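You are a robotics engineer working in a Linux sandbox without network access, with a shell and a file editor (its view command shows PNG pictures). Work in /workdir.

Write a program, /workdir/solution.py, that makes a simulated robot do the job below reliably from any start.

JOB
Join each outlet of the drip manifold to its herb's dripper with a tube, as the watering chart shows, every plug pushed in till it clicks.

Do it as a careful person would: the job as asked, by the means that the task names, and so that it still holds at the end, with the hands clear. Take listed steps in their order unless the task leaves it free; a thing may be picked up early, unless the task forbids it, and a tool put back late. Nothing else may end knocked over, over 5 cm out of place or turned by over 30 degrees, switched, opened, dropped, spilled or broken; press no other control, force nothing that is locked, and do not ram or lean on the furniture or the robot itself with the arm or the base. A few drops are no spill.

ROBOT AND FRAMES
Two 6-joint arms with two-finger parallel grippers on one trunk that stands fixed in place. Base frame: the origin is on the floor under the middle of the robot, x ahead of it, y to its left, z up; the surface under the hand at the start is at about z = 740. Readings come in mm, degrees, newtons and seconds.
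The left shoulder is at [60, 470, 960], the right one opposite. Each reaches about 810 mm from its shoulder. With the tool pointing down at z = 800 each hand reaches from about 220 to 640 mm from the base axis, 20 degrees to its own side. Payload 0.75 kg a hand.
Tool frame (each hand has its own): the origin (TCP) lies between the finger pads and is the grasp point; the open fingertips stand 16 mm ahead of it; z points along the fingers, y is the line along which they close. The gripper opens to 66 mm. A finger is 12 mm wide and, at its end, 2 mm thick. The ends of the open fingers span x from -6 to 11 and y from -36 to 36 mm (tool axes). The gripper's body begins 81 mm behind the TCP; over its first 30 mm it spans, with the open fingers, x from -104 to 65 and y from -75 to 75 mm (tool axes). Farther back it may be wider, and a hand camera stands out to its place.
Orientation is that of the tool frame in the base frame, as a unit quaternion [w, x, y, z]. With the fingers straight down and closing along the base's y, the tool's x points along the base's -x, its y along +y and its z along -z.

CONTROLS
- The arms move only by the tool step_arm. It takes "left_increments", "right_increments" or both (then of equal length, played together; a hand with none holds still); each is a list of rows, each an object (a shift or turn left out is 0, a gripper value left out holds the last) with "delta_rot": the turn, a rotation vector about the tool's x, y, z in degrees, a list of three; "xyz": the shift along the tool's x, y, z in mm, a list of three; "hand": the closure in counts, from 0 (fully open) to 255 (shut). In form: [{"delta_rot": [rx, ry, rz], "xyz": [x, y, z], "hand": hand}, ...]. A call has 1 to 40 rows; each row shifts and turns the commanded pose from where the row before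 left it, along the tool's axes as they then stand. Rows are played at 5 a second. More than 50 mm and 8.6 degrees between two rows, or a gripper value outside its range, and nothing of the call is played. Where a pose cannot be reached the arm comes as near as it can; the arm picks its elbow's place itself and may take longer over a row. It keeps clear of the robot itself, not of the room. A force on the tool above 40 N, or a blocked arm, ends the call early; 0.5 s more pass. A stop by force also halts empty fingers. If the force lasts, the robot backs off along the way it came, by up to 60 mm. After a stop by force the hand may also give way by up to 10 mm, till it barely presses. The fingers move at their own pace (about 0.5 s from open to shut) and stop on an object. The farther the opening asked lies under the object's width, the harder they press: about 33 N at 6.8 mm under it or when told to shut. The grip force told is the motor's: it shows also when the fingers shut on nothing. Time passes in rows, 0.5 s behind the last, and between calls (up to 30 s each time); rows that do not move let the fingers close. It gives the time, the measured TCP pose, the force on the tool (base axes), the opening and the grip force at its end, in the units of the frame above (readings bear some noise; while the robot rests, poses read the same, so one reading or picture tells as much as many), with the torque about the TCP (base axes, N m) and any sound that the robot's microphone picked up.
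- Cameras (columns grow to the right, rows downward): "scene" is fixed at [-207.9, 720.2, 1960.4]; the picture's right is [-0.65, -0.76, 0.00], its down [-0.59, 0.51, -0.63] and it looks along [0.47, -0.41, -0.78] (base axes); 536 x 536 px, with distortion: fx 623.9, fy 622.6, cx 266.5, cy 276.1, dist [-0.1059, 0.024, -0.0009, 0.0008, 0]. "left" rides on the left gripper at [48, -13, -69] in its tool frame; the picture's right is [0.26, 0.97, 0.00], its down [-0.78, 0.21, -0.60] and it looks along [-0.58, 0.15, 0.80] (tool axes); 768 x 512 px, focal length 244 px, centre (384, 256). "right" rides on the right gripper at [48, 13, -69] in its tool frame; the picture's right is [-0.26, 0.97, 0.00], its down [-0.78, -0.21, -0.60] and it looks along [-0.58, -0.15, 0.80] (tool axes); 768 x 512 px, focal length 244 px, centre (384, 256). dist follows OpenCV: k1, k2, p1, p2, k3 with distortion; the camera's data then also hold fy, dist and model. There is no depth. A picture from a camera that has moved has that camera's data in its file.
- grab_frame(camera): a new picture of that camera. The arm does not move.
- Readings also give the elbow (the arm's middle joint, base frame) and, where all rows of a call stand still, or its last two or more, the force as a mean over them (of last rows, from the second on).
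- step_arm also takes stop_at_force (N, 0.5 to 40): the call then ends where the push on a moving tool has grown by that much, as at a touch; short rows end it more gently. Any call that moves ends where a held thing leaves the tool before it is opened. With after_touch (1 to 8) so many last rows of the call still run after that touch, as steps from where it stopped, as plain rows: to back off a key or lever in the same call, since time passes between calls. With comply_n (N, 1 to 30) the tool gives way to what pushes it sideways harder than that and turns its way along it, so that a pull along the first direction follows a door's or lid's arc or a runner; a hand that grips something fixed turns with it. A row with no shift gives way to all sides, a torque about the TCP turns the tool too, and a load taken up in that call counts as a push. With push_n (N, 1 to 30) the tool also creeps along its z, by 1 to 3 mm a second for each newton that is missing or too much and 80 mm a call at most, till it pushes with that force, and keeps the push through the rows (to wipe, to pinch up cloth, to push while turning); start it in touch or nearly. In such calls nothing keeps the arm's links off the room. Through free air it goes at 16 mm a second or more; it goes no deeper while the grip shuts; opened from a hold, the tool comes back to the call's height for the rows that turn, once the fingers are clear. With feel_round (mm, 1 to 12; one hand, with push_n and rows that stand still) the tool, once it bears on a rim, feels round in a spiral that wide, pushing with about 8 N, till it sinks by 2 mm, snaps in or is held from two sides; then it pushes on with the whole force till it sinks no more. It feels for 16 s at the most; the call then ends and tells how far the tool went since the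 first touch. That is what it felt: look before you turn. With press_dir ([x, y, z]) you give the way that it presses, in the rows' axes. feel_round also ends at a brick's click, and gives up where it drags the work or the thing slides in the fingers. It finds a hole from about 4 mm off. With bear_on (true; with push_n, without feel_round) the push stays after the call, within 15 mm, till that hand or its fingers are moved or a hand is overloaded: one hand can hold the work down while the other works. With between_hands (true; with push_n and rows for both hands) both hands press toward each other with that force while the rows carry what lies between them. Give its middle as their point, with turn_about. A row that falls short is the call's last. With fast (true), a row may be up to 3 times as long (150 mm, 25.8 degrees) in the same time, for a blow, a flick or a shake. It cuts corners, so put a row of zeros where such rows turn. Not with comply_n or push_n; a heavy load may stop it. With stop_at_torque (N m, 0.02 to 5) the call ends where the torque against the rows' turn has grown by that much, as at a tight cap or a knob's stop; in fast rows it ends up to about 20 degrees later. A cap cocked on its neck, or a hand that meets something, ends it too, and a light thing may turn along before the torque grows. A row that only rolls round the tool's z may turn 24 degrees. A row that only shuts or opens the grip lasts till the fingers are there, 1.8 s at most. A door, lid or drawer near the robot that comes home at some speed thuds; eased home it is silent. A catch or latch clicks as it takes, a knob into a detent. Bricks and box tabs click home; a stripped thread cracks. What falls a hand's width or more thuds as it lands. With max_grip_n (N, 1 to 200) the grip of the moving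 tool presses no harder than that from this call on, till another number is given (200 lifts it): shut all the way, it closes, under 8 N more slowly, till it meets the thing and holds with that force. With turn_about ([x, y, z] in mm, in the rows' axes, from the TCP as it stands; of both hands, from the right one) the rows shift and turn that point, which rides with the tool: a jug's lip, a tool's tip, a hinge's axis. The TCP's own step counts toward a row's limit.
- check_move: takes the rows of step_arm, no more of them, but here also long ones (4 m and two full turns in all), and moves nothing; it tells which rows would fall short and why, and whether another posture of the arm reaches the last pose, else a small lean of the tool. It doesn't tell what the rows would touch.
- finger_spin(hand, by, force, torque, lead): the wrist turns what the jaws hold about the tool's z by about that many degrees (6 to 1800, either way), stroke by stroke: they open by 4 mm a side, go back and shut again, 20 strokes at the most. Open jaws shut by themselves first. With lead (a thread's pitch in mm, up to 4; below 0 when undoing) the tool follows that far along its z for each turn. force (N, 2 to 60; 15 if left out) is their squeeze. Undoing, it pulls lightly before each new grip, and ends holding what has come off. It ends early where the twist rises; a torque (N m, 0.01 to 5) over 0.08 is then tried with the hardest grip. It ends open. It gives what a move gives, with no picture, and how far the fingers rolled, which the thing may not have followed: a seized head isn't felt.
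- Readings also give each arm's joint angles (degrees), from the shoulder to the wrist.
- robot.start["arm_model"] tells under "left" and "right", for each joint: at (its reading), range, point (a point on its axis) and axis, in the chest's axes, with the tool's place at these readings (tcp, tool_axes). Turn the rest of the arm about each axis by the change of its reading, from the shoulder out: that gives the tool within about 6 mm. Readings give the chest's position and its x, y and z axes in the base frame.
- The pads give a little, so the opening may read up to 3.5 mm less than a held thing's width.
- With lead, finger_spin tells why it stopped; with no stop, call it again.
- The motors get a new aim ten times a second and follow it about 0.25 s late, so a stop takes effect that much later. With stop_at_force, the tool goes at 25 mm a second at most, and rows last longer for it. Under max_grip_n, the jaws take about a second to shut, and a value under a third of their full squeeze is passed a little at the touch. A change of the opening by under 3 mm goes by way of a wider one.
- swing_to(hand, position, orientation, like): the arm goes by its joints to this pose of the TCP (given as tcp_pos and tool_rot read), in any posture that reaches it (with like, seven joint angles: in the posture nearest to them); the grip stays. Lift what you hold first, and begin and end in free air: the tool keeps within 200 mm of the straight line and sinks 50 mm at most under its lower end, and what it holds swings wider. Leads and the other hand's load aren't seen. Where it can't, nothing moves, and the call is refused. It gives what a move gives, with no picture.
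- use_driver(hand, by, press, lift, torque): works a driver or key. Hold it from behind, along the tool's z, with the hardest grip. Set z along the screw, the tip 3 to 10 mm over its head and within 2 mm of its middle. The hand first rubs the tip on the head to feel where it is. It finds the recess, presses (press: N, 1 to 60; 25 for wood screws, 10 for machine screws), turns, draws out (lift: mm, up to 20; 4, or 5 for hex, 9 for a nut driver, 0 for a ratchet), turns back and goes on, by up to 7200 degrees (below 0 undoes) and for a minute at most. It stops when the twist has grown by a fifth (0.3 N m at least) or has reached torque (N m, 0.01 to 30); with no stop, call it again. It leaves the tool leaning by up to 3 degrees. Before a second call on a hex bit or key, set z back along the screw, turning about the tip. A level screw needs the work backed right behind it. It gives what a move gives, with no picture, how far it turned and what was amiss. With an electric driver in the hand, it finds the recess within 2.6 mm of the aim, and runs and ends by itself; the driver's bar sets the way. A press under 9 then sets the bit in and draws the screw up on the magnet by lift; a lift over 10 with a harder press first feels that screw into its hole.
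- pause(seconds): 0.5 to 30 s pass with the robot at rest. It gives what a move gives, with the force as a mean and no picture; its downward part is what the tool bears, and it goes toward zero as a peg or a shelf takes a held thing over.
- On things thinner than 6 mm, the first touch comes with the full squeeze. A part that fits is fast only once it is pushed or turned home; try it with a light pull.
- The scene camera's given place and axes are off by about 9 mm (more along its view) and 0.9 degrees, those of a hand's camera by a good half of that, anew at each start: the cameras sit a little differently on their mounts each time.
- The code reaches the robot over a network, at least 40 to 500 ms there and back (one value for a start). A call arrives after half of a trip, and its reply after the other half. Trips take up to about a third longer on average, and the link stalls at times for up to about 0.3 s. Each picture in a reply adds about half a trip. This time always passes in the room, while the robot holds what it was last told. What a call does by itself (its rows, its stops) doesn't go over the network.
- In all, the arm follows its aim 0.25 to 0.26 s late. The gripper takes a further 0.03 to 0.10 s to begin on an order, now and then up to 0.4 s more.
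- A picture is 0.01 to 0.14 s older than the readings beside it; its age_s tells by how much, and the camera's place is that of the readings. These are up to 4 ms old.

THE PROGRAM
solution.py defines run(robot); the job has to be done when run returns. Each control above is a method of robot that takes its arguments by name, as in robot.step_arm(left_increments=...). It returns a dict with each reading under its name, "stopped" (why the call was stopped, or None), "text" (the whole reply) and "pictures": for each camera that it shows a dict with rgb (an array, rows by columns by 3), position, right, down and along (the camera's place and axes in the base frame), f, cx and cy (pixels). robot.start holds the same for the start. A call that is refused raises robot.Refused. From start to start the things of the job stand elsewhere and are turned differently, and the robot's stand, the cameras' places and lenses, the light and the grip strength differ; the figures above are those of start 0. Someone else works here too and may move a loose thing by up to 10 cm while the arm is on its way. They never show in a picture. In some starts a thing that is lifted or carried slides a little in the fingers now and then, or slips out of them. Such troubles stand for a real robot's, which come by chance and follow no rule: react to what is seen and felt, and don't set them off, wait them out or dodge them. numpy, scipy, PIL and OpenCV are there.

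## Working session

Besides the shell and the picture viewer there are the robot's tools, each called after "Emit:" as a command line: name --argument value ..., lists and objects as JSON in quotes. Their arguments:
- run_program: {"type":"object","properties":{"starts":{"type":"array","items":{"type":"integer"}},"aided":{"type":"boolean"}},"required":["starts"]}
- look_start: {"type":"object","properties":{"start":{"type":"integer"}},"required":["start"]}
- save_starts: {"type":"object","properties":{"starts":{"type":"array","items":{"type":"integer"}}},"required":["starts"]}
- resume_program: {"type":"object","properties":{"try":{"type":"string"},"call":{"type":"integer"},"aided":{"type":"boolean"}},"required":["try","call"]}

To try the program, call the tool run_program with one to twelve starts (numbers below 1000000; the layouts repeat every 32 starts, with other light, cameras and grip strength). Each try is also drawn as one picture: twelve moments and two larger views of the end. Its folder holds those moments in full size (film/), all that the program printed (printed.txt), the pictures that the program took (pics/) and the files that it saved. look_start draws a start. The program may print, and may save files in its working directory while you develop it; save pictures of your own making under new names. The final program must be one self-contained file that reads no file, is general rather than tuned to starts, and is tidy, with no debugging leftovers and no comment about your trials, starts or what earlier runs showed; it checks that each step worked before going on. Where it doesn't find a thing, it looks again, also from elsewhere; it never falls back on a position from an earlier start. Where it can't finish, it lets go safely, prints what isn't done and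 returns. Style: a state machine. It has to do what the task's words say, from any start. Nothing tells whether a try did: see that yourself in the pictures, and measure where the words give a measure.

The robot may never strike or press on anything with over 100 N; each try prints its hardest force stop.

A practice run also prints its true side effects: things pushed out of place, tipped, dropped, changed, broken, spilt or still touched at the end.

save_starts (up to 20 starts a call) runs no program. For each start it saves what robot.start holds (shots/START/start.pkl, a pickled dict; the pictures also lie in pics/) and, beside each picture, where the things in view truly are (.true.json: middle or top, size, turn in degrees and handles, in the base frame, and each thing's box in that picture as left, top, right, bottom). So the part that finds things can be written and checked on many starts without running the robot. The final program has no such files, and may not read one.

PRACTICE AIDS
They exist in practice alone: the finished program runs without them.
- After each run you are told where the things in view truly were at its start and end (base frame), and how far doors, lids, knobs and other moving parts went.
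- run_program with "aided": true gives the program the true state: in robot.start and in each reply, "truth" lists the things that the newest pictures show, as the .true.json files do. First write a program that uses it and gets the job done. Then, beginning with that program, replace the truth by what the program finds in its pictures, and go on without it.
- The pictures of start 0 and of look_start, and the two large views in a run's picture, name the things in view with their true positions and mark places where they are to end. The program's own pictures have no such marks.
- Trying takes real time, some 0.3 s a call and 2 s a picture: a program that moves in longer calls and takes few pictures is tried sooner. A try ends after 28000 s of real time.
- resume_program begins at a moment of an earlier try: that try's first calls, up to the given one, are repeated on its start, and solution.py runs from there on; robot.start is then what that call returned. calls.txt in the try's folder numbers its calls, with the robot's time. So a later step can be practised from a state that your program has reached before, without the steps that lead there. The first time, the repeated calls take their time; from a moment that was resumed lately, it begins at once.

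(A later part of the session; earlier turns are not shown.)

Emit:
run_program --starts '[70,75,62,63,67,87,64,72,76,80,84,90]' --aided true

```text
start 70: the program ran to its end; ended at 964 s after 553 calls; force stops 0; side effects: none; picture: runs/039_start70/film.png
truly, at the start (base frame, mm): drip tube middle [539.0, 329.0, 745.0]; tube plug middle [432.0, 331.0, 747.0], turned -83.0 degrees; tube plug middle [433.0, 308.0, 747.0], turned -86.0 degrees; drip tube middle [538.0, 362.0, 748.0]; tube plug middle [458.0, 432.0, 747.0], turned 42.0 degrees; tube plug middle [447.0, 416.0, 748.0], turned 66.0 degrees; drip tube middle [439.0, 459.0, 743.0]; tube plug middle [365.0, 427.0, 747.0], turned -99.0 degrees; tube plug middle [359.0, 389.0, 747.0], turned -98.0 degrees; drip tube middle [547.0, -164.0, 743.0]; tube plug middle [435.0, -166.0, 747.0], turned -57.0 degrees; tube plug middle [456.0, -198.0, 747.0], turned -57.0 degrees; drip tube middle [401.0, -253.0, 743.0]; tube plug middle [294.0, -280.0, 747.0], turned -62.0 degrees; tube plug middle [311.0, -313.0, 747.0], turned -62.0 degrees; drip tube middle [513.0, -385.0, 743.0]
truly, at the end (base frame, mm): drip tube middle [512.0, 69.0, 893.0]; tube plug middle [434.0, 108.0, 800.0], turned -109.0 degrees; tube plug middle [511.0, -27.0, 830.0], turned -39.0 degrees; drip tube middle [505.0, -5.0, 899.0]; tube plug middle [510.0, -99.0, 830.0], turned 143.0 degrees; tube plug middle [438.0, 40.0, 800.0], turned 74.0 degrees; drip tube middle [505.0, 76.0, 851.0]; tube plug middle [512.0, 45.0, 830.0], turned -160.0 degrees; tube plug middle [440.0, 6.0, 800.0], turned -89.0 degrees; drip tube middle [456.0, 229.0, 883.0]; tube plug middle [515.0, 261.0, 830.0], turned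 26.0 degrees; tube plug middle [433.0, 142.0, 800.0], turned 129.0 degrees; drip tube middle [465.0, 129.0, 915.0]; tube plug middle [435.0, 74.0, 801.0], turned 107.0 degrees; tube plug middle [514.0, 189.0, 830.0], turned 22.0 degrees; drip tube middle [468.0, 173.0, 910.0]
[441] TAKE: the plug hangs too near the manifold
[459] TAKE: the hanging plug is not seen
[479] TAKE: the fingers have not shut on the plug
taken [0, 1, 2, 3, 4, 5] [0, 1, 2, 3, 4, 5] calls 553 pics 153 t 963 real 2314

start 75: the program ran to its end; ended at 964 s after 658 calls; force stops 0; side effects: none; picture: runs/039_start75/film.png
truly, at the start (base frame, mm): drip tube middle [488.0, 293.0, 743.0]; tube plug middle [422.0, 286.0, 747.0], turned -127.0 degrees; tube plug middle [399.0, 256.0, 747.0], turned -127.0 degrees; drip tube middle [441.0, 411.0, 743.0]; tube plug middle [332.0, 403.0, 747.0], turned -75.0 degrees; tube plug middle [342.0, 366.0, 747.0], turned -75.0 degrees; drip tube middle [594.0, 543.0, 743.0]; tube plug middle [488.0, 521.0, 747.0], turned -68.0 degrees; tube plug middle [502.0, 486.0, 747.0], turned -68.0 degrees; drip tube middle [401.0, -116.0, 743.0]; tube plug middle [300.0, -76.0, 747.0], turned -102.0 degrees; tube plug middle [292.0, -113.0, 747.0], turned -102.0 degrees; drip tube middle [504.0, -252.0, 743.0]; tube plug middle [396.0, -238.0, 747.0], turned -87.0 degrees; tube plug middle [398.0, -276.0, 747.0], turned -87.0 degrees; drip tube middle [423.0, -393.0, 743.0]
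truly, at the end (base frame, mm): drip tube middle [452.0, 199.0, 897.0]; tube plug middle [409.0, 136.0, 800.0], turned -108.0 degrees; tube plug middle [530.0, 256.0, 830.0], turned -117.0 degrees; drip tube middle [451.0, 52.0, 903.0]; tube plug middle [392.0, 2.0, 800.0], turned -98.0 degrees; tube plug middle [521.0, 40.0, 830.0], turned -12.0 degrees; drip tube middle [432.0, 6.0, 876.0]; tube plug middle [517.0, -32.0, 830.0], turned 54.0 degrees; tube plug middle [405.0, 103.0, 800.0], turned -99.0 degrees; drip tube middle [477.0, -5.0, 896.0]; tube plug middle [396.0, 35.0, 800.0], turned -154.0 degrees; drip tube middle [456.0, 124.0, 912.0]; tube plug middle [527.0, 184.0, 830.0], turned -148.0 degrees; tube plug middle [400.0, 69.0, 800.0], turned -100.0 degrees; drip tube middle [467.0, 170.0, 908.0]; tube plug middle [524.0, 113.0, 830.0], turned -151.0 degrees
[110] TAKE: the plug hangs too near the manifold
[134] TAKE: the fingers have not shut on the plug
[210] TAKE: the plug hangs too near the manifold
[255] TAKE: the hanging plug is not seen
[271] TAKE: the hanging plug is not seen
[282] TAKE: the plug hangs too near the manifold
[300] TAKE: the hanging plug is not seen
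[582] TAKE: the plug sits badly between the fingers
taken [0, 1, 2, 3, 4, 5] [0, 1, 2, 3, 4, 5] calls 658 pics 190 t 964 real 2267

start 62: the program ran to its end; ended at 1805 s after 812 calls; force stops 0; side effects: none; picture: runs/039_start62/film.png
truly, at the start (base frame, mm): drip tube middle [453.0, 420.0, 743.0]; tube plug middle [353.0, 375.0, 747.0], turned -56.0 degrees; tube plug middle [380.0, 340.0, 747.0], turned -55.0 degrees; drip tube middle [363.0, 441.0, 745.0]; tube plug middle [459.0, 494.0, 748.0], turned -70.0 degrees; tube plug middle [466.0, 469.0, 748.0], turned -63.0 degrees; drip tube middle [517.0, 497.0, 745.0]; tube plug middle [437.0, 567.0, 749.0], turned 42.0 degrees; tube plug middle [425.0, 550.0, 747.0], turned 67.0 degrees; drip tube middle [588.0, -193.0, 749.0]; drip tube middle [447.0, -218.0, 743.0]; tube plug middle [379.0, -130.0, 747.0], turned -125.0 degrees; tube plug middle [358.0, -161.0, 747.0], turned -125.0 degrees; drip tube middle [482.0, -382.0, 743.0]; tube plug middle [373.0, -374.0, 747.0], turned -84.0 degrees; tube plug middle [377.0, -412.0, 747.0], turned -84.0 degrees
truly, at the end (base frame, mm): drip tube middle [512.0, 13.0, 863.0]; tube plug middle [518.0, 63.0, 830.0], turned 89.0 degrees; tube plug middle [421.0, -6.0, 800.0], turned -81.0 degrees; drip tube middle [429.0, -50.0, 881.0]; tube plug middle [419.0, 28.0, 800.0], turned 19.0 degrees; tube plug middle [514.0, -82.0, 830.0], turned -144.0 degrees; drip tube middle [485.0, 76.0, 903.0]; tube plug middle [416.0, 95.0, 800.0], turned -128.0 degrees; tube plug middle [517.0, -10.0, 831.0], turned 38.0 degrees; drip tube middle [473.0, 183.0, 902.0]; tube plug middle [524.0, 277.0, 830.0], turned -141.0 degrees;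 tube plug middle [415.0, 130.0, 800.0], turned -40.0 degrees; drip tube middle [451.0, 170.0, 910.0]; tube plug middle [520.0, 135.0, 830.0], turned -150.0 degrees; tube plug middle [413.0, 163.0, 800.0], turned -104.0 degrees; drip tube middle [461.0, 129.0, 911.0]
[48] TAKE: the plug hangs too near the manifold
[121] TAKE: the plug hangs too near the manifold
[157] heard pop
[158] heard thud
[170] INSERT: the plug has not clicked
[176] INSERT: the plug does not get to its outlet as it sits in the left han
[192] heard thud
[192] PRESENT: a move was stopped: stopped in row 6 (right hand): the held t
[201] UNPLUG: the plug has come out of its dripper
[241] TAKE: the hanging plug is not seen
[260] TAKE: the right hand does not get at the hanging plug
[282] TAKE: the hanging plug is not seen
[309] TAKE: the hanging plug is not seen
[375] CARRY: the plug has slipped from the right hand
[457] TAKE: the plug hangs too near the manifold
[498] TAKE: the hanging plug is not seen
[509] TAKE: the plug hangs too near the manifold
[759] INSERT: the plug has not clicked
taken [0, 1, 2, 3, 4, 5] [0, 1, 2, 3, 4, 5] calls 812 pics 217 t 1805 real 4010

start 63: the program ran to its end; ended at 1130 s after 581 calls; force stops 0; side effects: none; picture: runs/039_start63/film.png
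truly, at the start (base frame, mm): drip tube middle [476.0, 365.0, 745.0]; tube plug middle [377.0, 316.0, 747.0], turned -55.0 degrees; tube plug middle [398.0, 292.0, 747.0], turned -58.0 degrees; drip tube middle [468.0, 418.0, 745.0]; tube plug middle [366.0, 453.0, 747.0], turned -98.0 degrees; tube plug middle [359.0, 414.0, 747.0], turned -98.0 degrees; drip tube middle [557.0, 499.0, 743.0]; tube plug middle [448.0, 498.0, 747.0], turned -79.0 degrees; tube plug middle [455.0, 460.0, 747.0], turned -79.0 degrees; drip tube middle [585.0, -145.0, 743.0]; tube plug middle [485.0, -101.0, 747.0], turned -104.0 degrees; tube plug middle [476.0, -138.0, 747.0], turned -103.0 degrees; drip tube middle [662.0, -230.0, 748.0]; tube plug middle [571.0, -178.0, 747.0], turned 54.0 degrees; tube plug middle [555.0, -227.0, 747.0], turned 92.0 degrees; drip tube middle [645.0, -278.0, 744.0]
truly, at the end (base frame, mm): drip tube middle [505.0, 240.0, 899.0]; tube plug middle [576.0, 306.0, 831.0], turned -125.0 degrees; tube plug middle [494.0, 158.0, 800.0], turned -69.0 degrees; drip tube middle [541.0, 82.0, 916.0]; tube plug middle [490.0, 124.0, 800.0], turned -100.0 degrees; tube plug middle [595.0, 19.0, 830.0], turned -16.0 degrees; drip tube middle [553.0, 23.0, 911.0]; tube plug middle [484.0, 57.0, 800.0], turned -91.0 degrees; tube plug middle [600.0, -53.0, 830.0], turned -8.0 degrees; drip tube middle [533.0, 51.0, 917.0]; tube plug middle [591.0, 90.0, 830.0], turned -138.0 degrees; tube plug middle [481.0, 23.0, 800.0], turned -100.0 degrees; drip tube middle [514.0, 152.0, 908.0]; tube plug middle [487.0, 90.0, 801.0], turned 143.0 degrees; tube plug middle [581.0, 235.0, 830.0], turned 42.0 degrees; drip tube middle [575.0, 214.0, 862.0]
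[27] SURVEY: the right camera has seen too few sockets
[167] INSERT: the plug has not clicked
[520] CARRY: a move was stopped: stopped in row 29 (left hand): the arm was 
[522] CARRY: a move was stopped: stopped in row 8 (left hand): the arm was b
[524] CARRY: a move was stopped: stopped in row 8 (left hand): the arm was b
taken [0, 1, 2, 3, 4, 5] [0, 1, 2, 3, 4, 5] calls 581 pics 154 t 1130 real 2484

start 67: the program ran to its end; ended at 763 s after 499 calls; force stops 0; side effects: none; picture: runs/039_start67/film.png
truly, at the start (base frame, mm): drip tube middle [516.0, 357.0, 743.0]; tube plug middle [411.0, 386.0, 747.0], turned -95.0 degrees; tube plug middle [408.0, 348.0, 747.0], turned -96.0 degrees; drip tube middle [406.0, 406.0, 743.0]; tube plug middle [319.0, 443.0, 747.0], turned -128.0 degrees; tube plug middle [296.0, 414.0, 747.0], turned -128.0 degrees; drip tube middle [630.0, 475.0, 743.0]; tube plug middle [533.0, 525.0, 747.0], turned -107.0 degrees; tube plug middle [522.0, 488.0, 747.0], turned -107.0 degrees; drip tube middle [632.0, -180.0, 743.0]; tube plug middle [522.0, -201.0, 747.0], turned -52.0 degrees; tube plug middle [546.0, -231.0, 747.0], turned -52.0 degrees; drip tube middle [516.0, -192.0, 749.0]; tube plug middle [419.0, -147.0, 747.0], turned -107.0 degrees; tube plug middle [408.0, -183.0, 747.0], turned -107.0 degrees; drip tube middle [550.0, -315.0, 743.0]
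truly, at the end (base frame, mm): drip tube middle [492.0, 63.0, 910.0]; tube plug middle [418.0, 102.0, 800.0], turned -92.0 degrees; tube plug middle [539.0, -15.0, 830.0], turned -18.0 degrees; drip tube middle [484.0, 10.0, 910.0]; tube plug middle [537.0, 56.0, 830.0], turned 149.0 degrees; tube plug middle [411.0, 0.0, 800.0], turned -100.0 degrees; drip tube middle [460.0, -39.0, 906.0]; tube plug middle [541.0, -87.0, 830.0], turned 59.0 degrees; tube plug middle [413.0, 34.0, 800.0], turned -100.0 degrees; drip tube middle [469.0, 196.0, 912.0]; tube plug middle [534.0, 272.0, 830.0], turned -148.0 degrees; tube plug middle [420.0, 136.0, 800.0], turned -84.0 degrees; drip tube middle [473.0, 184.0, 900.0]; tube plug middle [537.0, 129.0, 830.0], turned -139.0 degrees; tube plug middle [422.0, 170.0, 800.0], turned -99.0 degrees; drip tube middle [466.0, 133.0, 910.0]
[48] TAKE: the plug hangs too near the manifold
[187] TAKE: the plug hangs too near the manifold
[209] TAKE: the fingers have not shut on the plug
taken [0, 1, 2, 3, 4, 5] [0, 1, 2, 3, 4, 5] calls 499 pics 138 t 763 real 1811

start 87: the program ran to its end; ended at 664 s after 462 calls; force stops 0; side effects: none; picture: runs/039_start87/film.png
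truly, at the start (base frame, mm): drip tube middle [558.0, 354.0, 743.0]; tube plug middle [456.0, 317.0, 747.0], turned -62.0 degrees; tube plug middle [474.0, 285.0, 747.0], turned -60.0 degrees; drip tube middle [614.0, 472.0, 745.0]; tube plug middle [519.0, 428.0, 749.0], turned 108.0 degrees; tube plug middle [527.0, 410.0, 747.0], turned 131.0 degrees; drip tube middle [508.0, 486.0, 743.0]; tube plug middle [414.0, 437.0, 747.0], turned -61.0 degrees; tube plug middle [433.0, 404.0, 747.0], turned -61.0 degrees; drip tube middle [472.0, -133.0, 743.0]; tube plug middle [363.0, -123.0, 747.0], turned -86.0 degrees; tube plug middle [366.0, -160.0, 747.0], turned -86.0 degrees; drip tube middle [643.0, -303.0, 743.0]; tube plug middle [548.0, -249.0, 747.0], turned -109.0 degrees; tube plug middle [535.0, -285.0, 747.0], turned -109.0 degrees; drip tube middle [611.0, -417.0, 743.0]
truly, at the end (base frame, mm): drip tube middle [529.0, 60.0, 908.0]; tube plug middle [451.0, 95.0, 800.0], turned -79.0 degrees; tube plug middle [582.0, -22.0, 830.0], turned -13.0 degrees; drip tube middle [544.0, -2.0, 902.0]; tube plug middle [589.0, -94.0, 830.0], turned 148.0 degrees; tube plug middle [464.0, 28.0, 800.0], turned 72.0 degrees; drip tube middle [522.0, 14.0, 916.0]; tube plug middle [575.0, 49.0, 830.0], turned 160.0 degrees; tube plug middle [469.0, -5.0, 800.0], turned -78.0 degrees; drip tube middle [491.0, 174.0, 904.0]; tube plug middle [439.0, 162.0, 800.0], turned 103.0 degrees; tube plug middle [568.0, 122.0, 830.0], turned 39.0 degrees; drip tube middle [496.0, 121.0, 911.0]; tube plug middle [561.0, 193.0, 830.0], turned -139.0 degrees; tube plug middle [457.0, 61.0, 801.0], turned -77.0 degrees; drip tube middle [489.0, 193.0, 912.0]
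taken [0, 1, 2, 3, 4, 5] [0, 1, 2, 3, 4, 5] calls 462 pics 128 t 664 real 1573

start 64: the program ran to its end; ended at 1003 s after 582 calls; force stops 0; side effects: none; picture: runs/039_start64/film.png
truly, at the start (base frame, mm): drip tube middle [558.0, 322.0, 743.0]; tube plug middle [476.0, 317.0, 747.0], turned -117.0 degrees; tube plug middle [459.0, 283.0, 747.0], turned -117.0 degrees; drip tube middle [441.0, 471.0, 743.0]; tube plug middle [332.0, 452.0, 747.0], turned -57.0 degrees; tube plug middle [352.0, 420.0, 747.0], turned -57.0 degrees; drip tube middle [617.0, 572.0, 743.0]; tube plug middle [512.0, 543.0, 747.0], turned -64.0 degrees; tube plug middle [528.0, 509.0, 747.0], turned -64.0 degrees; drip tube middle [470.0, -190.0, 743.0]; tube plug middle [391.0, -111.0, 747.0], turned -124.0 degrees; tube plug middle [362.0, -163.0, 747.0], turned -116.0 degrees; drip tube middle [465.0, -244.0, 745.0]; tube plug middle [357.0, -236.0, 747.0], turned -85.0 degrees; tube plug middle [359.0, -277.0, 747.0], turned -80.0 degrees; drip tube middle [426.0, -341.0, 743.0]
truly, at the end (base frame, mm): drip tube middle [518.0, -17.0, 885.0]; tube plug middle [540.0, -102.0, 830.0], turned 154.0 degrees; tube plug middle [438.0, 16.0, 800.0], turned 0.0 degrees; drip tube middle [504.0, -11.0, 909.0]; tube plug middle [439.0, -17.0, 800.0], turned -88.0 degrees; tube plug middle [545.0, 41.0, 830.0], turned -46.0 degrees; drip tube middle [519.0, 62.0, 898.0]; tube plug middle [437.0, 85.0, 800.0], turned -90.0 degrees; tube plug middle [543.0, -30.0, 830.0], turned -18.0 degrees; drip tube middle [484.0, 189.0, 911.0]; tube plug middle [553.0, 257.0, 830.0], turned -143.0 degrees; tube plug middle [436.0, 119.0, 800.0], turned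 -72.0 degrees; drip tube middle [482.0, 117.0, 910.0]; tube plug middle [438.0, 51.0, 800.0], turned 109.0 degrees; tube plug middle [551.0, 185.0, 830.0], turned 34.0 degrees; drip tube middle [479.0, 163.0, 908.0]
[202] TAKE: the hanging plug is not seen
[231] TAKE: the hanging plug is not seen
[258] TAKE: the hanging plug is not seen
[308] INSERT: the plug has not clicked
[314] INSERT: the plug does not get to its outlet as it sits in the left han
taken [0, 1, 2, 3, 4, 5] [0, 1, 2, 3, 4, 5] calls 582 pics 165 t 1002 real 2351

start 72: the program ran to its end; ended at 700 s after 486 calls; force stops 0; side effects: none; picture: runs/039_start72/film.png
truly, at the start (base frame, mm): drip tube middle [606.0, 476.0, 743.0]; tube plug middle [509.0, 427.0, 747.0], turned -52.0 degrees; tube plug middle [528.0, 400.0, 747.0], turned -55.0 degrees; drip tube middle [416.0, 466.0, 743.0]; tube plug middle [365.0, 567.0, 747.0], turned -142.0 degrees; tube plug middle [312.0, 512.0, 747.0], turned -127.0 degrees; drip tube middle [424.0, 433.0, 749.0]; tube plug middle [316.0, 449.0, 748.0], turned -88.0 degrees; tube plug middle [318.0, 413.0, 747.0], turned -90.0 degrees; drip tube middle [414.0, -192.0, 743.0]; tube plug middle [330.0, -122.0, 747.0], turned -120.0 degrees; tube plug middle [311.0, -155.0, 747.0], turned -120.0 degrees; drip tube middle [592.0, -192.0, 743.0]; tube plug middle [499.0, -246.0, 747.0], turned -49.0 degrees; tube plug middle [514.0, -267.0, 747.0], turned -56.0 degrees; drip tube middle [456.0, -317.0, 743.0]
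truly, at the end (base frame, mm): drip tube middle [455.0, -5.0, 907.0]; tube plug middle [404.0, 68.0, 800.0], turned -94.0 degrees; drip tube middle [447.0, 42.0, 882.0]; tube plug middle [536.0, 18.0, 830.0], turned 95.0 degrees; tube plug middle [400.0, 136.0, 800.0], turned -99.0 degrees; drip tube middle [471.0, 34.0, 911.0]; tube plug middle [529.0, 89.0, 830.0], turned 112.0 degrees; tube plug middle [406.0, 35.0, 800.0], turned -93.0 degrees; drip tube middle [450.0, 165.0, 912.0]; tube plug middle [516.0, 233.0, 830.0], turned -139.0 degrees; tube plug middle [403.0, 102.0, 800.0], turned -84.0 degrees; drip tube middle [442.0, 240.0, 911.0]; tube plug middle [510.0, 305.0, 830.0], turned -138.0 degrees; tube plug middle [399.0, 170.0, 800.0], turned -53.0 degrees; drip tube middle [448.0, 214.0, 905.0]; tube plug middle [396.0, 204.0, 800.0], turned 101.0 degrees
[51] TAKE: the plug hangs too near the manifold
[123] TAKE: the plug hangs too near the manifold
[201] TAKE: the plug hangs too near the manifold
taken [0, 1, 2, 3, 4, 5] [0, 1, 2, 3, 4, 5] calls 486 pics 134 t 700 real 1674

start 76: the program ran to its end; ended at 1096 s after 632 calls; force stops 0; side effects: none; picture: runs/039_start76/film.png
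truly, at the start (base frame, mm): drip tube middle [530.0, 350.0, 744.0]; tube plug middle [444.0, 293.0, 747.0], turned -58.0 degrees; tube plug middle [464.0, 261.0, 747.0], turned -57.0 degrees; drip tube middle [442.0, 370.0, 743.0]; tube plug middle [339.0, 404.0, 747.0], turned -98.0 degrees; tube plug middle [334.0, 366.0, 747.0], turned -98.0 degrees; drip tube middle [503.0, 487.0, 743.0]; tube plug middle [408.0, 541.0, 747.0], turned -109.0 degrees; tube plug middle [395.0, 505.0, 747.0], turned -109.0 degrees; drip tube middle [592.0, -177.0, 743.0]; tube plug middle [483.0, -196.0, 747.0], turned -59.0 degrees; tube plug middle [502.0, -229.0, 747.0], turned -59.0 degrees; drip tube middle [413.0, -235.0, 744.0]; tube plug middle [305.0, -209.0, 747.0], turned -72.0 degrees; tube plug middle [317.0, -245.0, 747.0], turned -72.0 degrees; drip tube middle [445.0, -309.0, 743.0]
truly, at the end (base frame, mm): drip tube middle [493.0, -19.0, 910.0]; tube plug middle [444.0, 24.0, 800.0], turned -83.0 degrees; tube plug middle [549.0, -105.0, 830.0], turned -21.0 degrees; drip tube middle [483.0, 32.0, 913.0]; tube plug middle [444.0, -9.0, 800.0], turned -85.0 degrees; tube plug middle [540.0, 38.0, 830.0], turned -18.0 degrees; drip tube middle [509.0, 51.0, 910.0]; tube plug middle [444.0, 92.0, 800.0], turned -90.0 degrees; tube plug middle [544.0, -33.0, 830.0], turned -16.0 degrees; drip tube middle [458.0, 183.0, 906.0]; tube plug middle [442.0, 126.0, 800.0], turned 125.0 degrees; tube plug middle [526.0, 254.0, 830.0], turned 42.0 degrees; drip tube middle [495.0, 192.0, 844.0]; tube plug middle [443.0, 161.0, 801.0], turned 95.0 degrees; tube plug middle [535.0, 112.0, 830.0], turned 45.0 degrees; drip tube middle [454.0, 143.0, 881.0]
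[298] INSERT: the plug has not clicked
[362] INSERT: the plug has not clicked
[367] INSERT: the plug does not get to its dripper as it sits in the left ha
[396] INSERT: the plug is not clearly seen between the fingers
[483] INSERT: a move was stopped: stopped in row 4 (left hand): the arm was 
[485] CARRY: the tube is taut between the hands
[497] TAKE: the plug hangs too near the manifold
[518] TAKE: the fingers have not shut on the plug
[554] TAKE: the hanging plug is not seen
taken [0, 1, 2, 3, 4, 5] [0, 1, 2, 3, 4, 5] calls 632 pics 167 t 1096 real 2699

start 80: the program ran to its end; ended at 889 s after 564 calls; force stops 0; side effects: none; picture: runs/039_start80/film.png
truly, at the start (base frame, mm): drip tube middle [590.0, 347.0, 743.0]; tube plug middle [482.0, 363.0, 747.0], turned -89.0 degrees; tube plug middle [483.0, 325.0, 747.0], turned -89.0 degrees; drip tube middle [462.0, 473.0, 745.0]; tube plug middle [364.0, 426.0, 747.0], turned -55.0 degrees; tube plug middle [381.0, 402.0, 747.0], turned -58.0 degrees; drip tube middle [442.0, 537.0, 749.0]; tube plug middle [341.0, 565.0, 748.0], turned 67.0 degrees; tube plug middle [335.0, 529.0, 747.0], turned 100.0 degrees; drip tube middle [460.0, -186.0, 743.0]; tube plug middle [353.0, -158.0, 747.0], turned -87.0 degrees; tube plug middle [355.0, -196.0, 747.0], turned -87.0 degrees; drip tube middle [466.0, -267.0, 743.0]; tube plug middle [357.0, -259.0, 747.0], turned -84.0 degrees; tube plug middle [361.0, -297.0, 747.0], turned -84.0 degrees; drip tube middle [543.0, -426.0, 743.0]
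truly, at the end (base frame, mm): drip tube middle [491.0, 32.0, 905.0]; tube plug middle [419.0, 67.0, 800.0], turned -105.0 degrees; tube plug middle [510.0, -52.0, 830.0], turned -14.0 degrees; drip tube middle [470.0, -42.0, 909.0]; tube plug middle [508.0, -124.0, 830.0], turned 143.0 degrees; tube plug middle [411.0, -1.0, 800.0], turned 67.0 degrees; drip tube middle [450.0, 16.0, 908.0]; tube plug middle [513.0, 19.0, 830.0], turned 153.0 degrees; tube plug middle [408.0, -34.0, 800.0], turned 109.0 degrees; drip tube middle [458.0, 128.0, 913.0]; tube plug middle [515.0, 91.0, 830.0], turned -142.0 degrees; tube plug middle [427.0, 134.0, 800.0], turned -115.0 degrees; drip tube middle [456.0, 93.0, 912.0]; tube plug middle [415.0, 33.0, 800.0], turned 101.0 degrees; tube plug middle [517.0, 163.0, 830.0], turned 29.0 degrees; drip tube middle [454.0, 167.0, 911.0]
[133] INSERT: the plug has not clicked
[148] TAKE: the plug hangs too near the manifold
[162] TAKE: no hanging plug is found
[176] TAKE: no hanging plug is found
taken [0, 1, 2, 3, 4, 5] [0, 1, 2, 3, 4, 5] calls 564 pics 157 t 889 real 2121

start 84: the program ran to its end; ended at 866 s after 486 calls; force stops 0; side effects: none; picture: runs/039_start84/film.png
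truly, at the start (base frame, mm): drip tube middle [406.0, 358.0, 747.0]; tube plug middle [305.0, 398.0, 747.0], turned -101.0 degrees; tube plug middle [298.0, 360.0, 747.0], turned -101.0 degrees; drip tube middle [506.0, 431.0, 743.0]; tube plug middle [399.0, 412.0, 747.0], turned -69.0 degrees; tube plug middle [412.0, 376.0, 747.0], turned -69.0 degrees; drip tube middle [535.0, 514.0, 743.0]; tube plug middle [435.0, 558.0, 747.0], turned -104.0 degrees; tube plug middle [426.0, 521.0, 747.0], turned -104.0 degrees; drip tube middle [505.0, -104.0, 787.0]; tube plug middle [416.0, -104.0, 747.0], turned -80.0 degrees; tube plug middle [423.0, -142.0, 747.0], turned -80.0 degrees; drip tube middle [536.0, -247.0, 743.0]; tube plug middle [427.0, -246.0, 747.0], turned -81.0 degrees; tube plug middle [434.0, -283.0, 747.0], turned -81.0 degrees; drip tube middle [538.0, -341.0, 743.0]
truly, at the end (base frame, mm): drip tube middle [491.0, 15.0, 916.0]; tube plug middle [444.0, -7.0, 800.0], turned -92.0 degrees; tube plug middle [547.0, 43.0, 830.0], turned -47.0 degrees; drip tube middle [504.0, 53.0, 911.0]; tube plug middle [439.0, 94.0, 800.0], turned -83.0 degrees; tube plug middle [547.0, -28.0, 830.0], turned -22.0 degrees; drip tube middle [482.0, -43.0, 910.0]; tube plug middle [547.0, -99.0, 830.0], turned 133.0 degrees; tube plug middle [441.0, 26.0, 800.0], turned -93.0 degrees; drip tube middle [511.0, 178.0, 906.0]; tube plug middle [437.0, 128.0, 800.0], turned 170.0 degrees; tube plug middle [547.0, 260.0, 830.0], turned 35.0 degrees; drip tube middle [495.0, 109.0, 911.0]; tube plug middle [441.0, 60.0, 800.0], turned 115.0 degrees; tube plug middle [546.0, 188.0, 831.0], turned 27.0 degrees; drip tube middle [495.0, 196.0, 863.0]
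[265] INSERT: the plug has not clicked
[409] TAKE: the plug hangs too near the manifold
taken [0, 1, 2, 3, 4, 5] [0, 1, 2, 3, 4, 5] calls 486 pics 127 t 866 real 2046

start 90: the program ran to its end; ended at 1388 s after 908 calls; force stops 0; side effects: dl tube0 is still touched; picture: runs/039_start90/film.png
truly, at the start (base frame, mm): drip tube middle [469.0, 274.0, 743.0]; tube plug middle [391.0, 243.0, 747.0], turned -94.0 degrees; tube plug middle [388.0, 205.0, 747.0], turned -94.0 degrees; drip tube middle [458.0, 408.0, 743.0]; tube plug middle [355.0, 444.0, 747.0], turned -99.0 degrees; tube plug middle [349.0, 406.0, 747.0], turned -99.0 degrees; drip tube middle [640.0, 448.0, 743.0]; tube plug middle [565.0, 527.0, 747.0], turned -126.0 degrees; tube plug middle [543.0, 497.0, 747.0], turned -126.0 degrees; drip tube middle [456.0, -206.0, 743.0]; tube plug middle [348.0, -222.0, 747.0], turned -69.0 degrees; tube plug middle [361.0, -257.0, 747.0], turned -69.0 degrees; drip tube middle [539.0, -280.0, 743.0]; tube plug middle [431.0, -265.0, 747.0], turned -88.0 degrees; tube plug middle [433.0, -303.0, 747.0], turned -88.0 degrees; drip tube middle [630.0, -330.0, 743.0]
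truly, at the end (base frame, mm): drip tube middle [409.0, 177.0, 923.0]; tube plug middle [329.0, 117.0, 901.0], turned -124.0 degrees; tube plug middle [512.0, 166.0, 830.0], turned -73.0 degrees; drip tube middle [450.0, -7.0, 913.0]; tube plug middle [398.0, -46.0, 800.0], turned -96.0 degrees; tube plug middle [516.0, 22.0, 830.0], turned -17.0 degrees; drip tube middle [449.0, -9.0, 911.0]; tube plug middle [519.0, -49.0, 830.0], turned 90.0 degrees; tube plug middle [407.0, 56.0, 800.0], turned -98.0 degrees; drip tube middle [418.0, 281.0, 744.0]; tube plug middle [449.0, 381.0, 747.0], turned -148.0 degrees; tube plug middle [380.0, 360.0, 747.0], turned 131.0 degrees; drip tube middle [434.0, -77.0, 876.0]; tube plug middle [521.0, -122.0, 830.0], turned -20.0 degrees; tube plug middle [400.0, -11.0, 801.0], turned 131.0 degrees; drip tube middle [448.0, 135.0, 911.0]
[112] TAKE: the plug hangs too near the manifold
[214] TAKE: the plug hangs too near the manifold
[225] TAKE: the plug hangs too near the manifold
[238] TAKE: the plug hangs too near the manifold
[254] TAKE: the hanging plug is not seen
[297] TAKE: the plug hangs too near the manifold
[413] INSERT: the plug does not get to its outlet as it sits in the left han
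[426] TAKE: the fingers have not shut on the tube
[440] TAKE: the fingers have not shut on the tube
[454] TAKE: the fingers have not shut on the tube
[475] heard pop
[494] TAKE: the hanging plug is not seen
[516] TAKE: the hanging plug is not seen
[534] TAKE: the hanging plug is not seen
[552] TAKE: the hanging plug is not seen
[673] TAKE: the hanging plug is not seen
[691] TAKE: the hanging plug is not seen
[704] TAKE: the plug hangs too near the manifold
[720] TAKE: the hanging plug is not seen
[758] TAKE: the hanging plug is not seen
[776] TAKE: the hanging plug is not seen
[792] TAKE: the hanging plug is not seen
[808] TAKE: the hanging plug is not seen
[845] TAKE: the left hand does not get at the hanging plug
[896] INSERT: the plug does not get to its outlet as it sits in the left han
dev stop
[908] Not done: outlet 2 is not joined to its dripper.
[908] Not done: outlet 4 is not joined to its dripper.
taken [0, 2, 4, 5] [1, 2, 3, 4, 5] calls 908 pics 245 t 1388 real 3195
```

```bash
cd /workdir/runs; for r in 037 038 039; do echo == $r; cat ${r}_start*/out.txt | grep '^!!' | cut -c1-70 | sort | uniq -c | sort -rn | head -14; done; cd ../dev; cat t31.py | head -60; cat m4.py
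```

```text
== 037
      7 !! INSERT: the plug has not clicked
      4 !! INSERT: the plug does not come to rest over its socket
      3 !! TAKE: the hanging plug is not seen
      3 !! INSERT: the plug does not get to its outlet as it sits in the left 
      3 !! INSERT: the plug does not get to its dripper as it sits in the righ
      3 !! FETCH: no tube is found that can be gripped
      2 !! TAKE: two tubes hang from the hand
      1 !! UNPLUG: a move was stopped: stopped in row 16 (left hand): the held
      1 !! TAKE: the plug sits badly between the fingers
      1 !! TAKE: the fingers have not shut on the plug
      1 !! TAKE: no hanging plug is found
      1 !! TAKE: a move was stopped: stopped in row 12 (left hand): the force 
      1 !! TAKE: a move was stopped: stopped in row 11 (left hand): the arm wa
      1 !! SWAP: a move was stopped: stopped in row 12 (right hand): the force
== 038
      7 !! UNPLUG: the hanging plug is not seen
      7 !! INSERT: the plug has not clicked
      6 !! TAKE: the hanging plug is not seen
      5 !! RECOVER: a move was stopped: stopped in row 3 (left hand): the forc
      3 !! TAKE: the fingers have not shut on the tube
      2 !! TAKE: a move was stopped: stopped in row 3 (left hand): the force o
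      2 !! SURVEY: the words of the chart do not clearly match the labels
      2 !! Not done: outlet 2 is not joined to its dripper.
      1 !! TAKE: the right hand does not get at the hanging plug
      1 !! TAKE: the plug does not come between the fingers
      1 !! TAKE: a move was stopped: stopped in row 4 (left hand): the force o
      1 !! TAKE: a move was stopped: stopped in row 11 (left hand): the force 
      1 !! SURVEY: the right camera has seen too few sockets
      1 !! RECOVER: a move was stopped: stopped in row 6 (left hand): the forc
== 039
     24 !! TAKE: the hanging plug is not seen
     22 !! TAKE: the plug hangs too near the manifold
      8 !! INSERT: the plug has not clicked
      4 !! TAKE: the fingers have not shut on the plug
      4 !! INSERT: the plug does not get to its outlet as it sits in the left 
      3 !! TAKE: the fingers have not shut on the tube
      2 !! TAKE: no hanging plug is found
      2 !! CARRY: a move was stopped: stopped in row 8 (left hand): the arm wa
      1 !! UNPLUG: the plug has come out of its dripper
      1 !! TAKE: the right hand does not get at the hanging plug
      1 !! TAKE: the plug sits badly between the fingers
      1 !! TAKE: the left hand does not get at the hanging plug
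      1 !! SURVEY: the right camera has seen too few sockets
      1 !! PRESENT: a move was stopped: stopped in row 6 (right hand): the hel
import re,glob,sys,numpy as np,collections
R=collections.defaultdict(list)
for run in sys.argv[1:]:
  for f in sorted(glob.glob(f'/workdir/runs/{run}_*/out.txt')):
    t=open(f).read(); s=f.split('/')[3][9:]
    for m in re.finditer(r'MEET (\(.*?\)) (\d)\n== TAKE call (\d+).*?\n(.*?)\n== (\w+)',t,re.S):
        if s=='3' and run=='037' and int(m[3])>560: continue
        body=m[4]; err=re.search(r'!! TAKE: (.*)',body)
        P=re.findall(r'PIC \d+ (\w+) (.*)',body)
        pl=[min((eval(x) for x in re.findall(r'\(.*?\)',p[1])),key=lambda c:c[2],default=None) for p in P]
        pl=[p for p in pl if p]
        mv=max((np.linalg.norm(np.subtract(p[:3],pl[2][:3])) for p in pl[2:-1]),default=0) if len(pl)>3 else 0
        g=re.findall(r'plug_in_hand \[(.*?)\] pitch (\d+)',body)
        R[m[1]].append((s,m[3],P[0][0][0] if P else '',pl[0] if pl else None,round(mv),g[-1][1] if g else '',err[1][:40] if err else ''))
for k,v in R.items():
    print(k,len(v),'fails',sum(bool(x[6]) for x in v),'moved>8',sum(x[4]>8 for x in v))
    A=np.array([x[3][:3] for x in v if x[3]]); print('   plug',A.mean(0).round(),A.std(0).round(),A.min(0),A.max(0))
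    print('   pitches',sorted(int(x[5]) for x in v if x[5]))
    for x in v:
        if x[6] or x[4]>8: print('    ',x)
import cv2,sys,numpy as np,glob
# m4.py ncols scale run:ordinal ...
n=int(sys.argv[1]); sc=float(sys.argv[2]); ims=[]
for a in sys.argv[3:]:
    if ':' in a: run,a=a.split(':')
    d=glob.glob(f'/workdir/runs/{run.replace("_","_start")}')[0]
    fs=[f for f in sorted(glob.glob(f'{d}/pics/*.png'),key=lambda f:int(f.split('/')[-1].split('_')[0])) if '/000_' not in f]
    im=cv2.imread(fs[int(a)])[::-1,::-1]
    im=cv2.resize(im,None,fx=sc,fy=sc,interpolation=cv2.INTER_AREA if sc<1 else cv2.INTER_CUBIC)
    cv2.putText(im,f'{run}:{a}',(5,20),0,0.6,(0,255,255),2); ims.append(im)
while len(ims)%n: ims.append(ims[0]*0)
cv2.imwrite('/workdir/dev/m.png',np.vstack([np.hstack(ims[i:i+n]) for i in range(0,len(ims),n)]))
```

```bash
cd /workdir/dev; cat src/e_plugs.py
```

```text
# ------------------------------------------------------------------------------------- plugs

PLUG_RADIUS, PLUG_LENGTH = 7.0, 24.0
STEM_LENGTH, BOOT_LENGTH, TUBE_RADIUS = 10.0, 8.0, 3.0
GRIP_POINT = np.array([PAD_MIDDLE, 0, 5.5])


@dataclass
class Plug:
    """The middle of a plug's orange body, and the direction from its tube to its stem."""
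    middle: np.ndarray
    axis: np.ndarray
    quality: float = 1.0

    def along(self, distance):
        return self.middle + distance * self.axis

    @property
    def pitch(self):
        """Of a plug in the tool frame: the pitch of the fingers at which it stands upright."""
        return float(np.degrees(np.arctan2(self.axis[0], self.axis[2])))

    def seen_from(self, position, axes):
        return Plug(axes.T @ (self.middle - position), axes.T @ self.axis, self.quality)

    def between_pads(self):
        """Of a plug in the tool frame: as it sits once the fingers have shut on it."""
        return Plug(self.middle * [1, 0, 1], unit(self.axis * [1, 0, 1]))

    def carried_by(self, position, axes):
        return Plug(position + axes @ self.middle, axes @ self.axis, self.quality)


def vividness(rgb):
    """How pure an orange this is. Glare makes the plugs paler, and overexposure a pale yellow."""
    level = rgb[..., 0]
    chroma, clipped = level - rgb[..., 2], ramp(level, 238, 252)
    hue = (rgb[..., 1] - rgb[..., 2]) / np.maximum(chroma, 1)
    purity = (chroma - 18 * clipped) / (np.minimum(level, 180) + 12 - 125 * clipped)
    return (np.clip(purity, 0, 0.8) * ramp(level, 18, 34)
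            * ramp(hue, 0.26, 0.36) * ramp(hue - 0.8 * clipped, 0.72, 0.62))


def orange(rgb):
    return ramp(vividness(rgb), 0.3, 0.48)


def darkness(image):
    """How much darker than their surroundings the narrow things in a flattened picture are."""
    grey = cv2.GaussianBlur(image.mean(2), (0, 0), 1)
    return 1 - grey / (cv2.morphologyEx(grey, cv2.MORPH_CLOSE, np.ones((21, 21))) + 1)


def orange_spots(picture, least, floors=(0.39,)):
    """The pixels of each patch that is more vivid than one of the floors."""
    image, spots = vividness(cv2.GaussianBlur(picture.rgb, (0, 0), 0.8)), []
    for floor in floors:
        mask = (image > floor).astype(np.uint8)
        for operation in (cv2.MORPH_CLOSE, cv2.MORPH_OPEN):
            mask = cv2.morphologyEx(mask, operation, np.ones((3, 3), np.uint8))
        _, labels, stats, _ = cv2.connectedComponentsWithStats(mask, connectivity=4)
        spots += [np.argwhere(labels[y:y + h, x:x + w] == i)[:, ::-1] + [x, y]
                  for i, (x, y, w, h, area) in enumerate(stats) if i and area >= least]
    return spots


def body_outline(plug, picture):
    """Pixels along the outline of the plug's orange: side, stem end, side, tube end.

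    An end face that does not face down shines grey when seen at a low angle, and is then left out.
    """
    sight = picture.position - plug.middle
    height = sight @ plug.axis
    toward = sight - height * plug.axis
    grazing = np.arccos(min(PLUG_RADIUS / norm(toward), 0.9))
    toward = unit(toward)
    aside = np.cross(plug.axis, toward)
    half, line, arc = PLUG_LENGTH / 2, np.linspace(-0.85, 0.85, 9), np.linspace(-0.8, 0.8, 9)

    def rim(end):
        faces_camera = height * end > half + 0.3 * norm(sight) * (end * plug.axis[2] > -0.4)
        return np.pi - arc * (np.pi - grazing) if faces_camera else arc * grazing

    angles = np.r_[np.full(9, -grazing), rim(1), np.full(9, grazing), rim(-1)[::-1]]
    heights = half * np.r_[line, np.ones(9), -line, -np.ones(9)]
    return picture.project(plug.middle + heights[:, None] * plug.axis + PLUG_RADIUS
                           * (np.cos(angles)[:, None] * toward + np.sin(angles)[:, None] * aside))


def body_edges(plug, picture, window, blocked):
    """Where the orange ends, across each pixel of the outline: edges, normals and weights.

    Where it fades out slowly, that is glare on the plug and counts for little.
    """
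    outline = body_outline(plug, picture)
    normals = unit(np.gradient(outline.reshape(4, 9, 2), axis=1).reshape(-1, 2)[:, ::-1] * [1, -1])
    normals *= np.sign(((outline - outline.mean(0)) * normals).sum(1))[:, None]
    steps = np.arange(-window - 3, window + 3.01, 0.5)
    colours = sample(picture.rgb, outline[:, None] + steps[:, None] * normals[:, None])
    likeness = ramp(vividness(colours), 0.15, 0.65)
    places = np.arange(6, len(steps) - 6)
    drop = sum(likeness[:, places - k] - likeness[:, places + k] for k in (1, 2, 4, 6)) / 4
    change = np.linalg.norm(colours[:, places + 1] - colours[:, places - 1], axis=2)
    best = (drop * (change + 10) * (1 - 0.2 * np.abs(steps[places]) / window)).argmax(1)
    each = np.arange(len(outline))
    near = colours[each[:, None], places[best][:, None] + np.arange(-5, 6)]
    contrast = near[:, 0] - near[:, -1]
    inside = ((near - near[:, -1:]) * contrast[:, None]).sum(2) / ((contrast ** 2).sum(1) + 1)[:, None]
    offset = steps[places[best]] + 0.5 * (np.clip(inside, 0, 1).sum(1) - 5.5)
    edges = outline + offset[:, None] * normals
    across = sample(picture.rgb, edges[:, None] + np.array([-3, -1, 1, 3])[:, None] * normals[:, None])
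    sharpness = (np.linalg.norm(across[:, 2] - across[:, 1], axis=1)
                 / (np.linalg.norm(across[:, 3] - across[:, 0], axis=1) + 1))
    paler = across[:, 3].min(1) > across[:, 0].min(1) + 40
    glare = paler * ramp(sharpness, 0.62, 0.45)
    return edges, normals, (ramp(drop[each, best], 0.15, 0.4) * (1 - 0.9 * glare)
                            * picture.shows(edges, blocked, 1))


def fit_plug(guess, pictures, stiffness, windows=(6, 3, 2), blocked=(1, -1)):
    """The pose of the plug that best explains its outline in the pictures.

    stiffness(plug) gives further residuals for what is known beforehand; blocked names the
    fingers that can hide the plug. The quality is the share of the outline that was found.
    """
    first = unit(np.cross(guess.axis, np.eye(3)[np.abs(guess.axis).argmin()]))
    leans = np.radians([first, np.cross(guess.axis, first)])

    def posed(values):
        return Plug(guess.middle + values[:3], unit(guess.axis + values[3:] @ leans))

    values = np.zeros(5)
    for window in windows:
        found = [body_edges(posed(values), picture, window, blocked) for picture in pictures]

        def residuals(trial):
            plug = posed(trial)
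            return np.concatenate([2 * weights * ((body_outline(plug, picture) - edges) * normals).sum(1)
                                   for picture, (edges, normals, weights) in zip(pictures, found)]
                                  + [stiffness(plug)])

        fit = least_squares(residuals, values, loss="soft_l1", max_nfev=15, xtol=1e-3, ftol=1e-3)
        values = fit.x
    weights = np.concatenate([weights for _, _, weights in found])
    plug = posed(values)
    slack = max(2.5, 1.4 * pictures[0].focal / norm(plug.middle - pictures[0].position))
    plug.quality = float(((weights > 0.5) & (np.abs(fit.fun[:len(weights)]) < slack)).mean())
    return plug


def lying_plugs(picture, around, reach):
    """Rough poses of the level plug bodies near a place; each may point either way."""
    half = int(reach) + 22
    origin = around - [half, half, 0]
    image, shown = picture.flatten(origin, [1, 0, 0], [0, 1, 0], 2 * half + 1, 2 * half + 1)
    colour = cv2.morphologyEx(orange(image) * shown.astype(np.float32), cv2.MORPH_CLOSE, np.ones((3, 3)))
    y, x = np.mgrid[-22:23, -22:23]
    azimuths, scores = np.arange(0, 180, 10), []
    for cos, sin, _ in map(heading, azimuths):
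        along, aside = np.abs(x * cos + y * sin), np.abs(y * cos - x * sin)
        body, ends, sides = (part / part.sum() for part in ((along < 12) & (aside < 6.5),
                                                            (np.abs(along - 18) < 3) & (aside < 6),
                                                            (along < 12) & (np.abs(aside - 9.5) < 1.5)))
        scores.append(cv2.filter2D(colour, -1, body - 0.6 * ends - 0.5 * sides))
    score, best = np.max(scores, 0), np.argmax(scores, 0)
    peaks = np.argwhere((score > 0.45) & (score == cv2.dilate(score, np.ones((13, 13)))))
    return [Plug(origin + [x, y, 0], heading(azimuths[best[y, x]]), score[y, x]) for y, x in peaks]


def tube_likeness(picture, plug):
    """How unbroken a dark line leaves the plug at its tube end."""
    aside = unit(np.cross(plug.middle - picture.position, plug.axis))
    image, _ = picture.flatten(plug.middle - 25 * aside, -plug.axis, aside, 60, 51)
    along = np.arange(16.0, 44.0)
    lines = [np.c_[along, 25 + shift + slope * (along - 12) + bend * (along - 12) ** 2]
             for shift in (-1, 0, 1) for slope in (-0.15, 0, 0.15) for bend in np.linspace(-0.008, 0.008, 7)]
    dark = sample(darkness(image), np.array(lines))
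    return (dark.mean(1) + dark[:, :7].mean(1) + np.percentile(dark, 10, axis=1)).max() / 3


def plugs_on_table(picture, around=None, reach=np.inf):
    """The plugs that lie on the table; if a place is given, those within reach of it."""
    height = TABLE_Z + PLUG_RADIUS
    guesses, plugs = [], []
    for pixels in orange_spots(picture, 15):
        points = picture.at_height(pixels, height)
        middle, size = points.mean(0), np.ptp(points, axis=0).max()
        if (size < 80 and norm(middle - picture.position) < 480
                and (around is None or norm(middle - around) < reach + size / 2)):
            guesses += lying_plugs(picture, middle, size / 2)
    for guess in sorted(guesses, key=lambda guess: -guess.quality):
        if all(norm(guess.middle - plug.middle) > 12 for plug in plugs):
            body = fit_plug(guess, [picture], lambda plug: [2 * (plug.middle[2] - height),
                                                            80 * plug.axis[2]], (4, 3, 2))
            behind, ahead = (tube_likeness(picture, Plug(body.middle, way * body.axis)) for way in (1, -1))
            if body.quality > 0.45 and max(behind, ahead) > 0.25:
                sureness = ramp(abs(behind - ahead), -0.05, 0.15)
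                plugs.append(Plug(body.middle, body.axis * (1 if behind > ahead else -1),
                                  body.quality * sureness))
    return plugs


def plugs_in_air(picture, expected, reach):
    """The plugs within reach of the expected one that point about as it does, the likeliest first."""
    guesses = [expected]
    for pixels in orange_spots(picture, 60, (0.39, 0.6)):
        rays = picture.ray(pixels)
        sight = unit(rays.mean(0))
        endwise = sight @ expected.axis
        sidewise = (1 - endwise ** 2) ** 0.5
        longest = np.linalg.eigh(np.cov(rays.T))[1][:, -1]
        distance = (PLUG_LENGTH * sidewise + 1.2 * PLUG_RADIUS * abs(endwise)) / np.ptp(rays @ longest)
        axis = endwise * sight + sidewise * longest * np.sign(longest @ expected.axis)
        guess = Plug(picture.position + distance * sight,
                     axis if angle_between(axis, expected.axis) < 70 else expected.axis)
        if norm(guess.middle - expected.middle) < reach + 0.25 * distance:
            guesses.append(guess)
    plugs = [fit_plug(guess, [picture], lambda plug: 6 * (plug.axis - expected.axis)) for guess in guesses]
    return sorted((plug for plug in plugs if plug.quality > 0.42 and norm(plug.middle - expected.middle) < reach),
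                  key=lambda plug: norm(plug.middle - expected.middle) / reach - 3 * plug.quality)


def sight_plug(arm, expected, reach):
    """A view of the hanging plug: the place of the camera, and the plug as seen from there."""
    for _ in range(2):
        picture = arm.look()
        found = plugs_in_air(picture, expected, reach)
        if found:
            return picture.position, found[0]
        arm.rest(1)
    raise Setback("the hanging plug is not seen")


def still_plug(arm, expected, reach):
    """The hanging plug once it has stopped swinging."""
    before = None
    for _ in range(10):
        picture = arm.look()
        plug = next(iter(plugs_in_air(picture, expected, reach)), None)
        if plug and before and angle_between(plug.middle - picture.position, before.middle - picture.position) < 0.6:
            return plug
        before = plug
        arm.rest(0.5 if plug else 2)
    raise Setback("the hanging plug does not come to rest")


def merged(views):
    """One plug from several views, the nearest last; each tells far more across its line of sight than along it."""
    def blend(vectors, trust):
        sights = [unit(plug.middle - camera) for camera, plug in views]
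        weights = [np.eye(3) - (1 - trust) * np.outer(sight, sight) for sight in sights]
        weights[-1] *= 4
        return np.linalg.solve(sum(weights), sum(map(np.matmul, weights, vectors)))

    return Plug(blend([plug.middle for _, plug in views], 0.025),
                unit(blend([plug.axis for _, plug in views], 0.08)))


def plug_in_hand(picture, expected):
    """The pose in the tool frame of the plug between the shut fingers; it may have slid or turned."""
    pose = picture.tool_position, picture.tool_axes
    near_finger = (1 if picture.arm.mount[0][1] > 0 else -1,)

    def fitted(guess, windows, trust):
        def flat_between_pads(plug):
            own = plug.seen_from(*pose)
            return np.r_[5 * own.middle[1], 150 * own.axis[1], 60 * trust * (own.axis - guess.axis),
                         trust * (own.middle - guess.middle)]

        return fit_plug(guess.carried_by(*pose), [picture], flat_between_pads, windows,
                        near_finger).seen_from(*pose)

    plug = fitted(expected, (5, 3, 2), 0.25)
    if min(plug.quality, expected.quality) < 0.45:
        moved = max((fitted(Plug(GRIP_POINT + about_y(pivot) @ (expected.along(slide) - GRIP_POINT),
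                                 about_y(pivot) @ expected.axis), (10, 5, 3, 2), 0.1)
                     for pivot in (0, 22, -22, 44, -44) for slide in (0, -7, 7)), key=lambda plug: plug.quality)
        plug = moved if moved.quality > plug.quality + 0.05 else plug
    if plug.quality < 0.35:
        raise Setback("the plug is not clearly seen between the fingers")
    if norm(plug.middle - expected.middle) < 2.5 and angle_between(plug.axis, expected.axis) < 6:
        return Plug((plug.middle + expected.middle) / 2, unit(plug.axis + expected.axis), plug.quality)
    return plug
```

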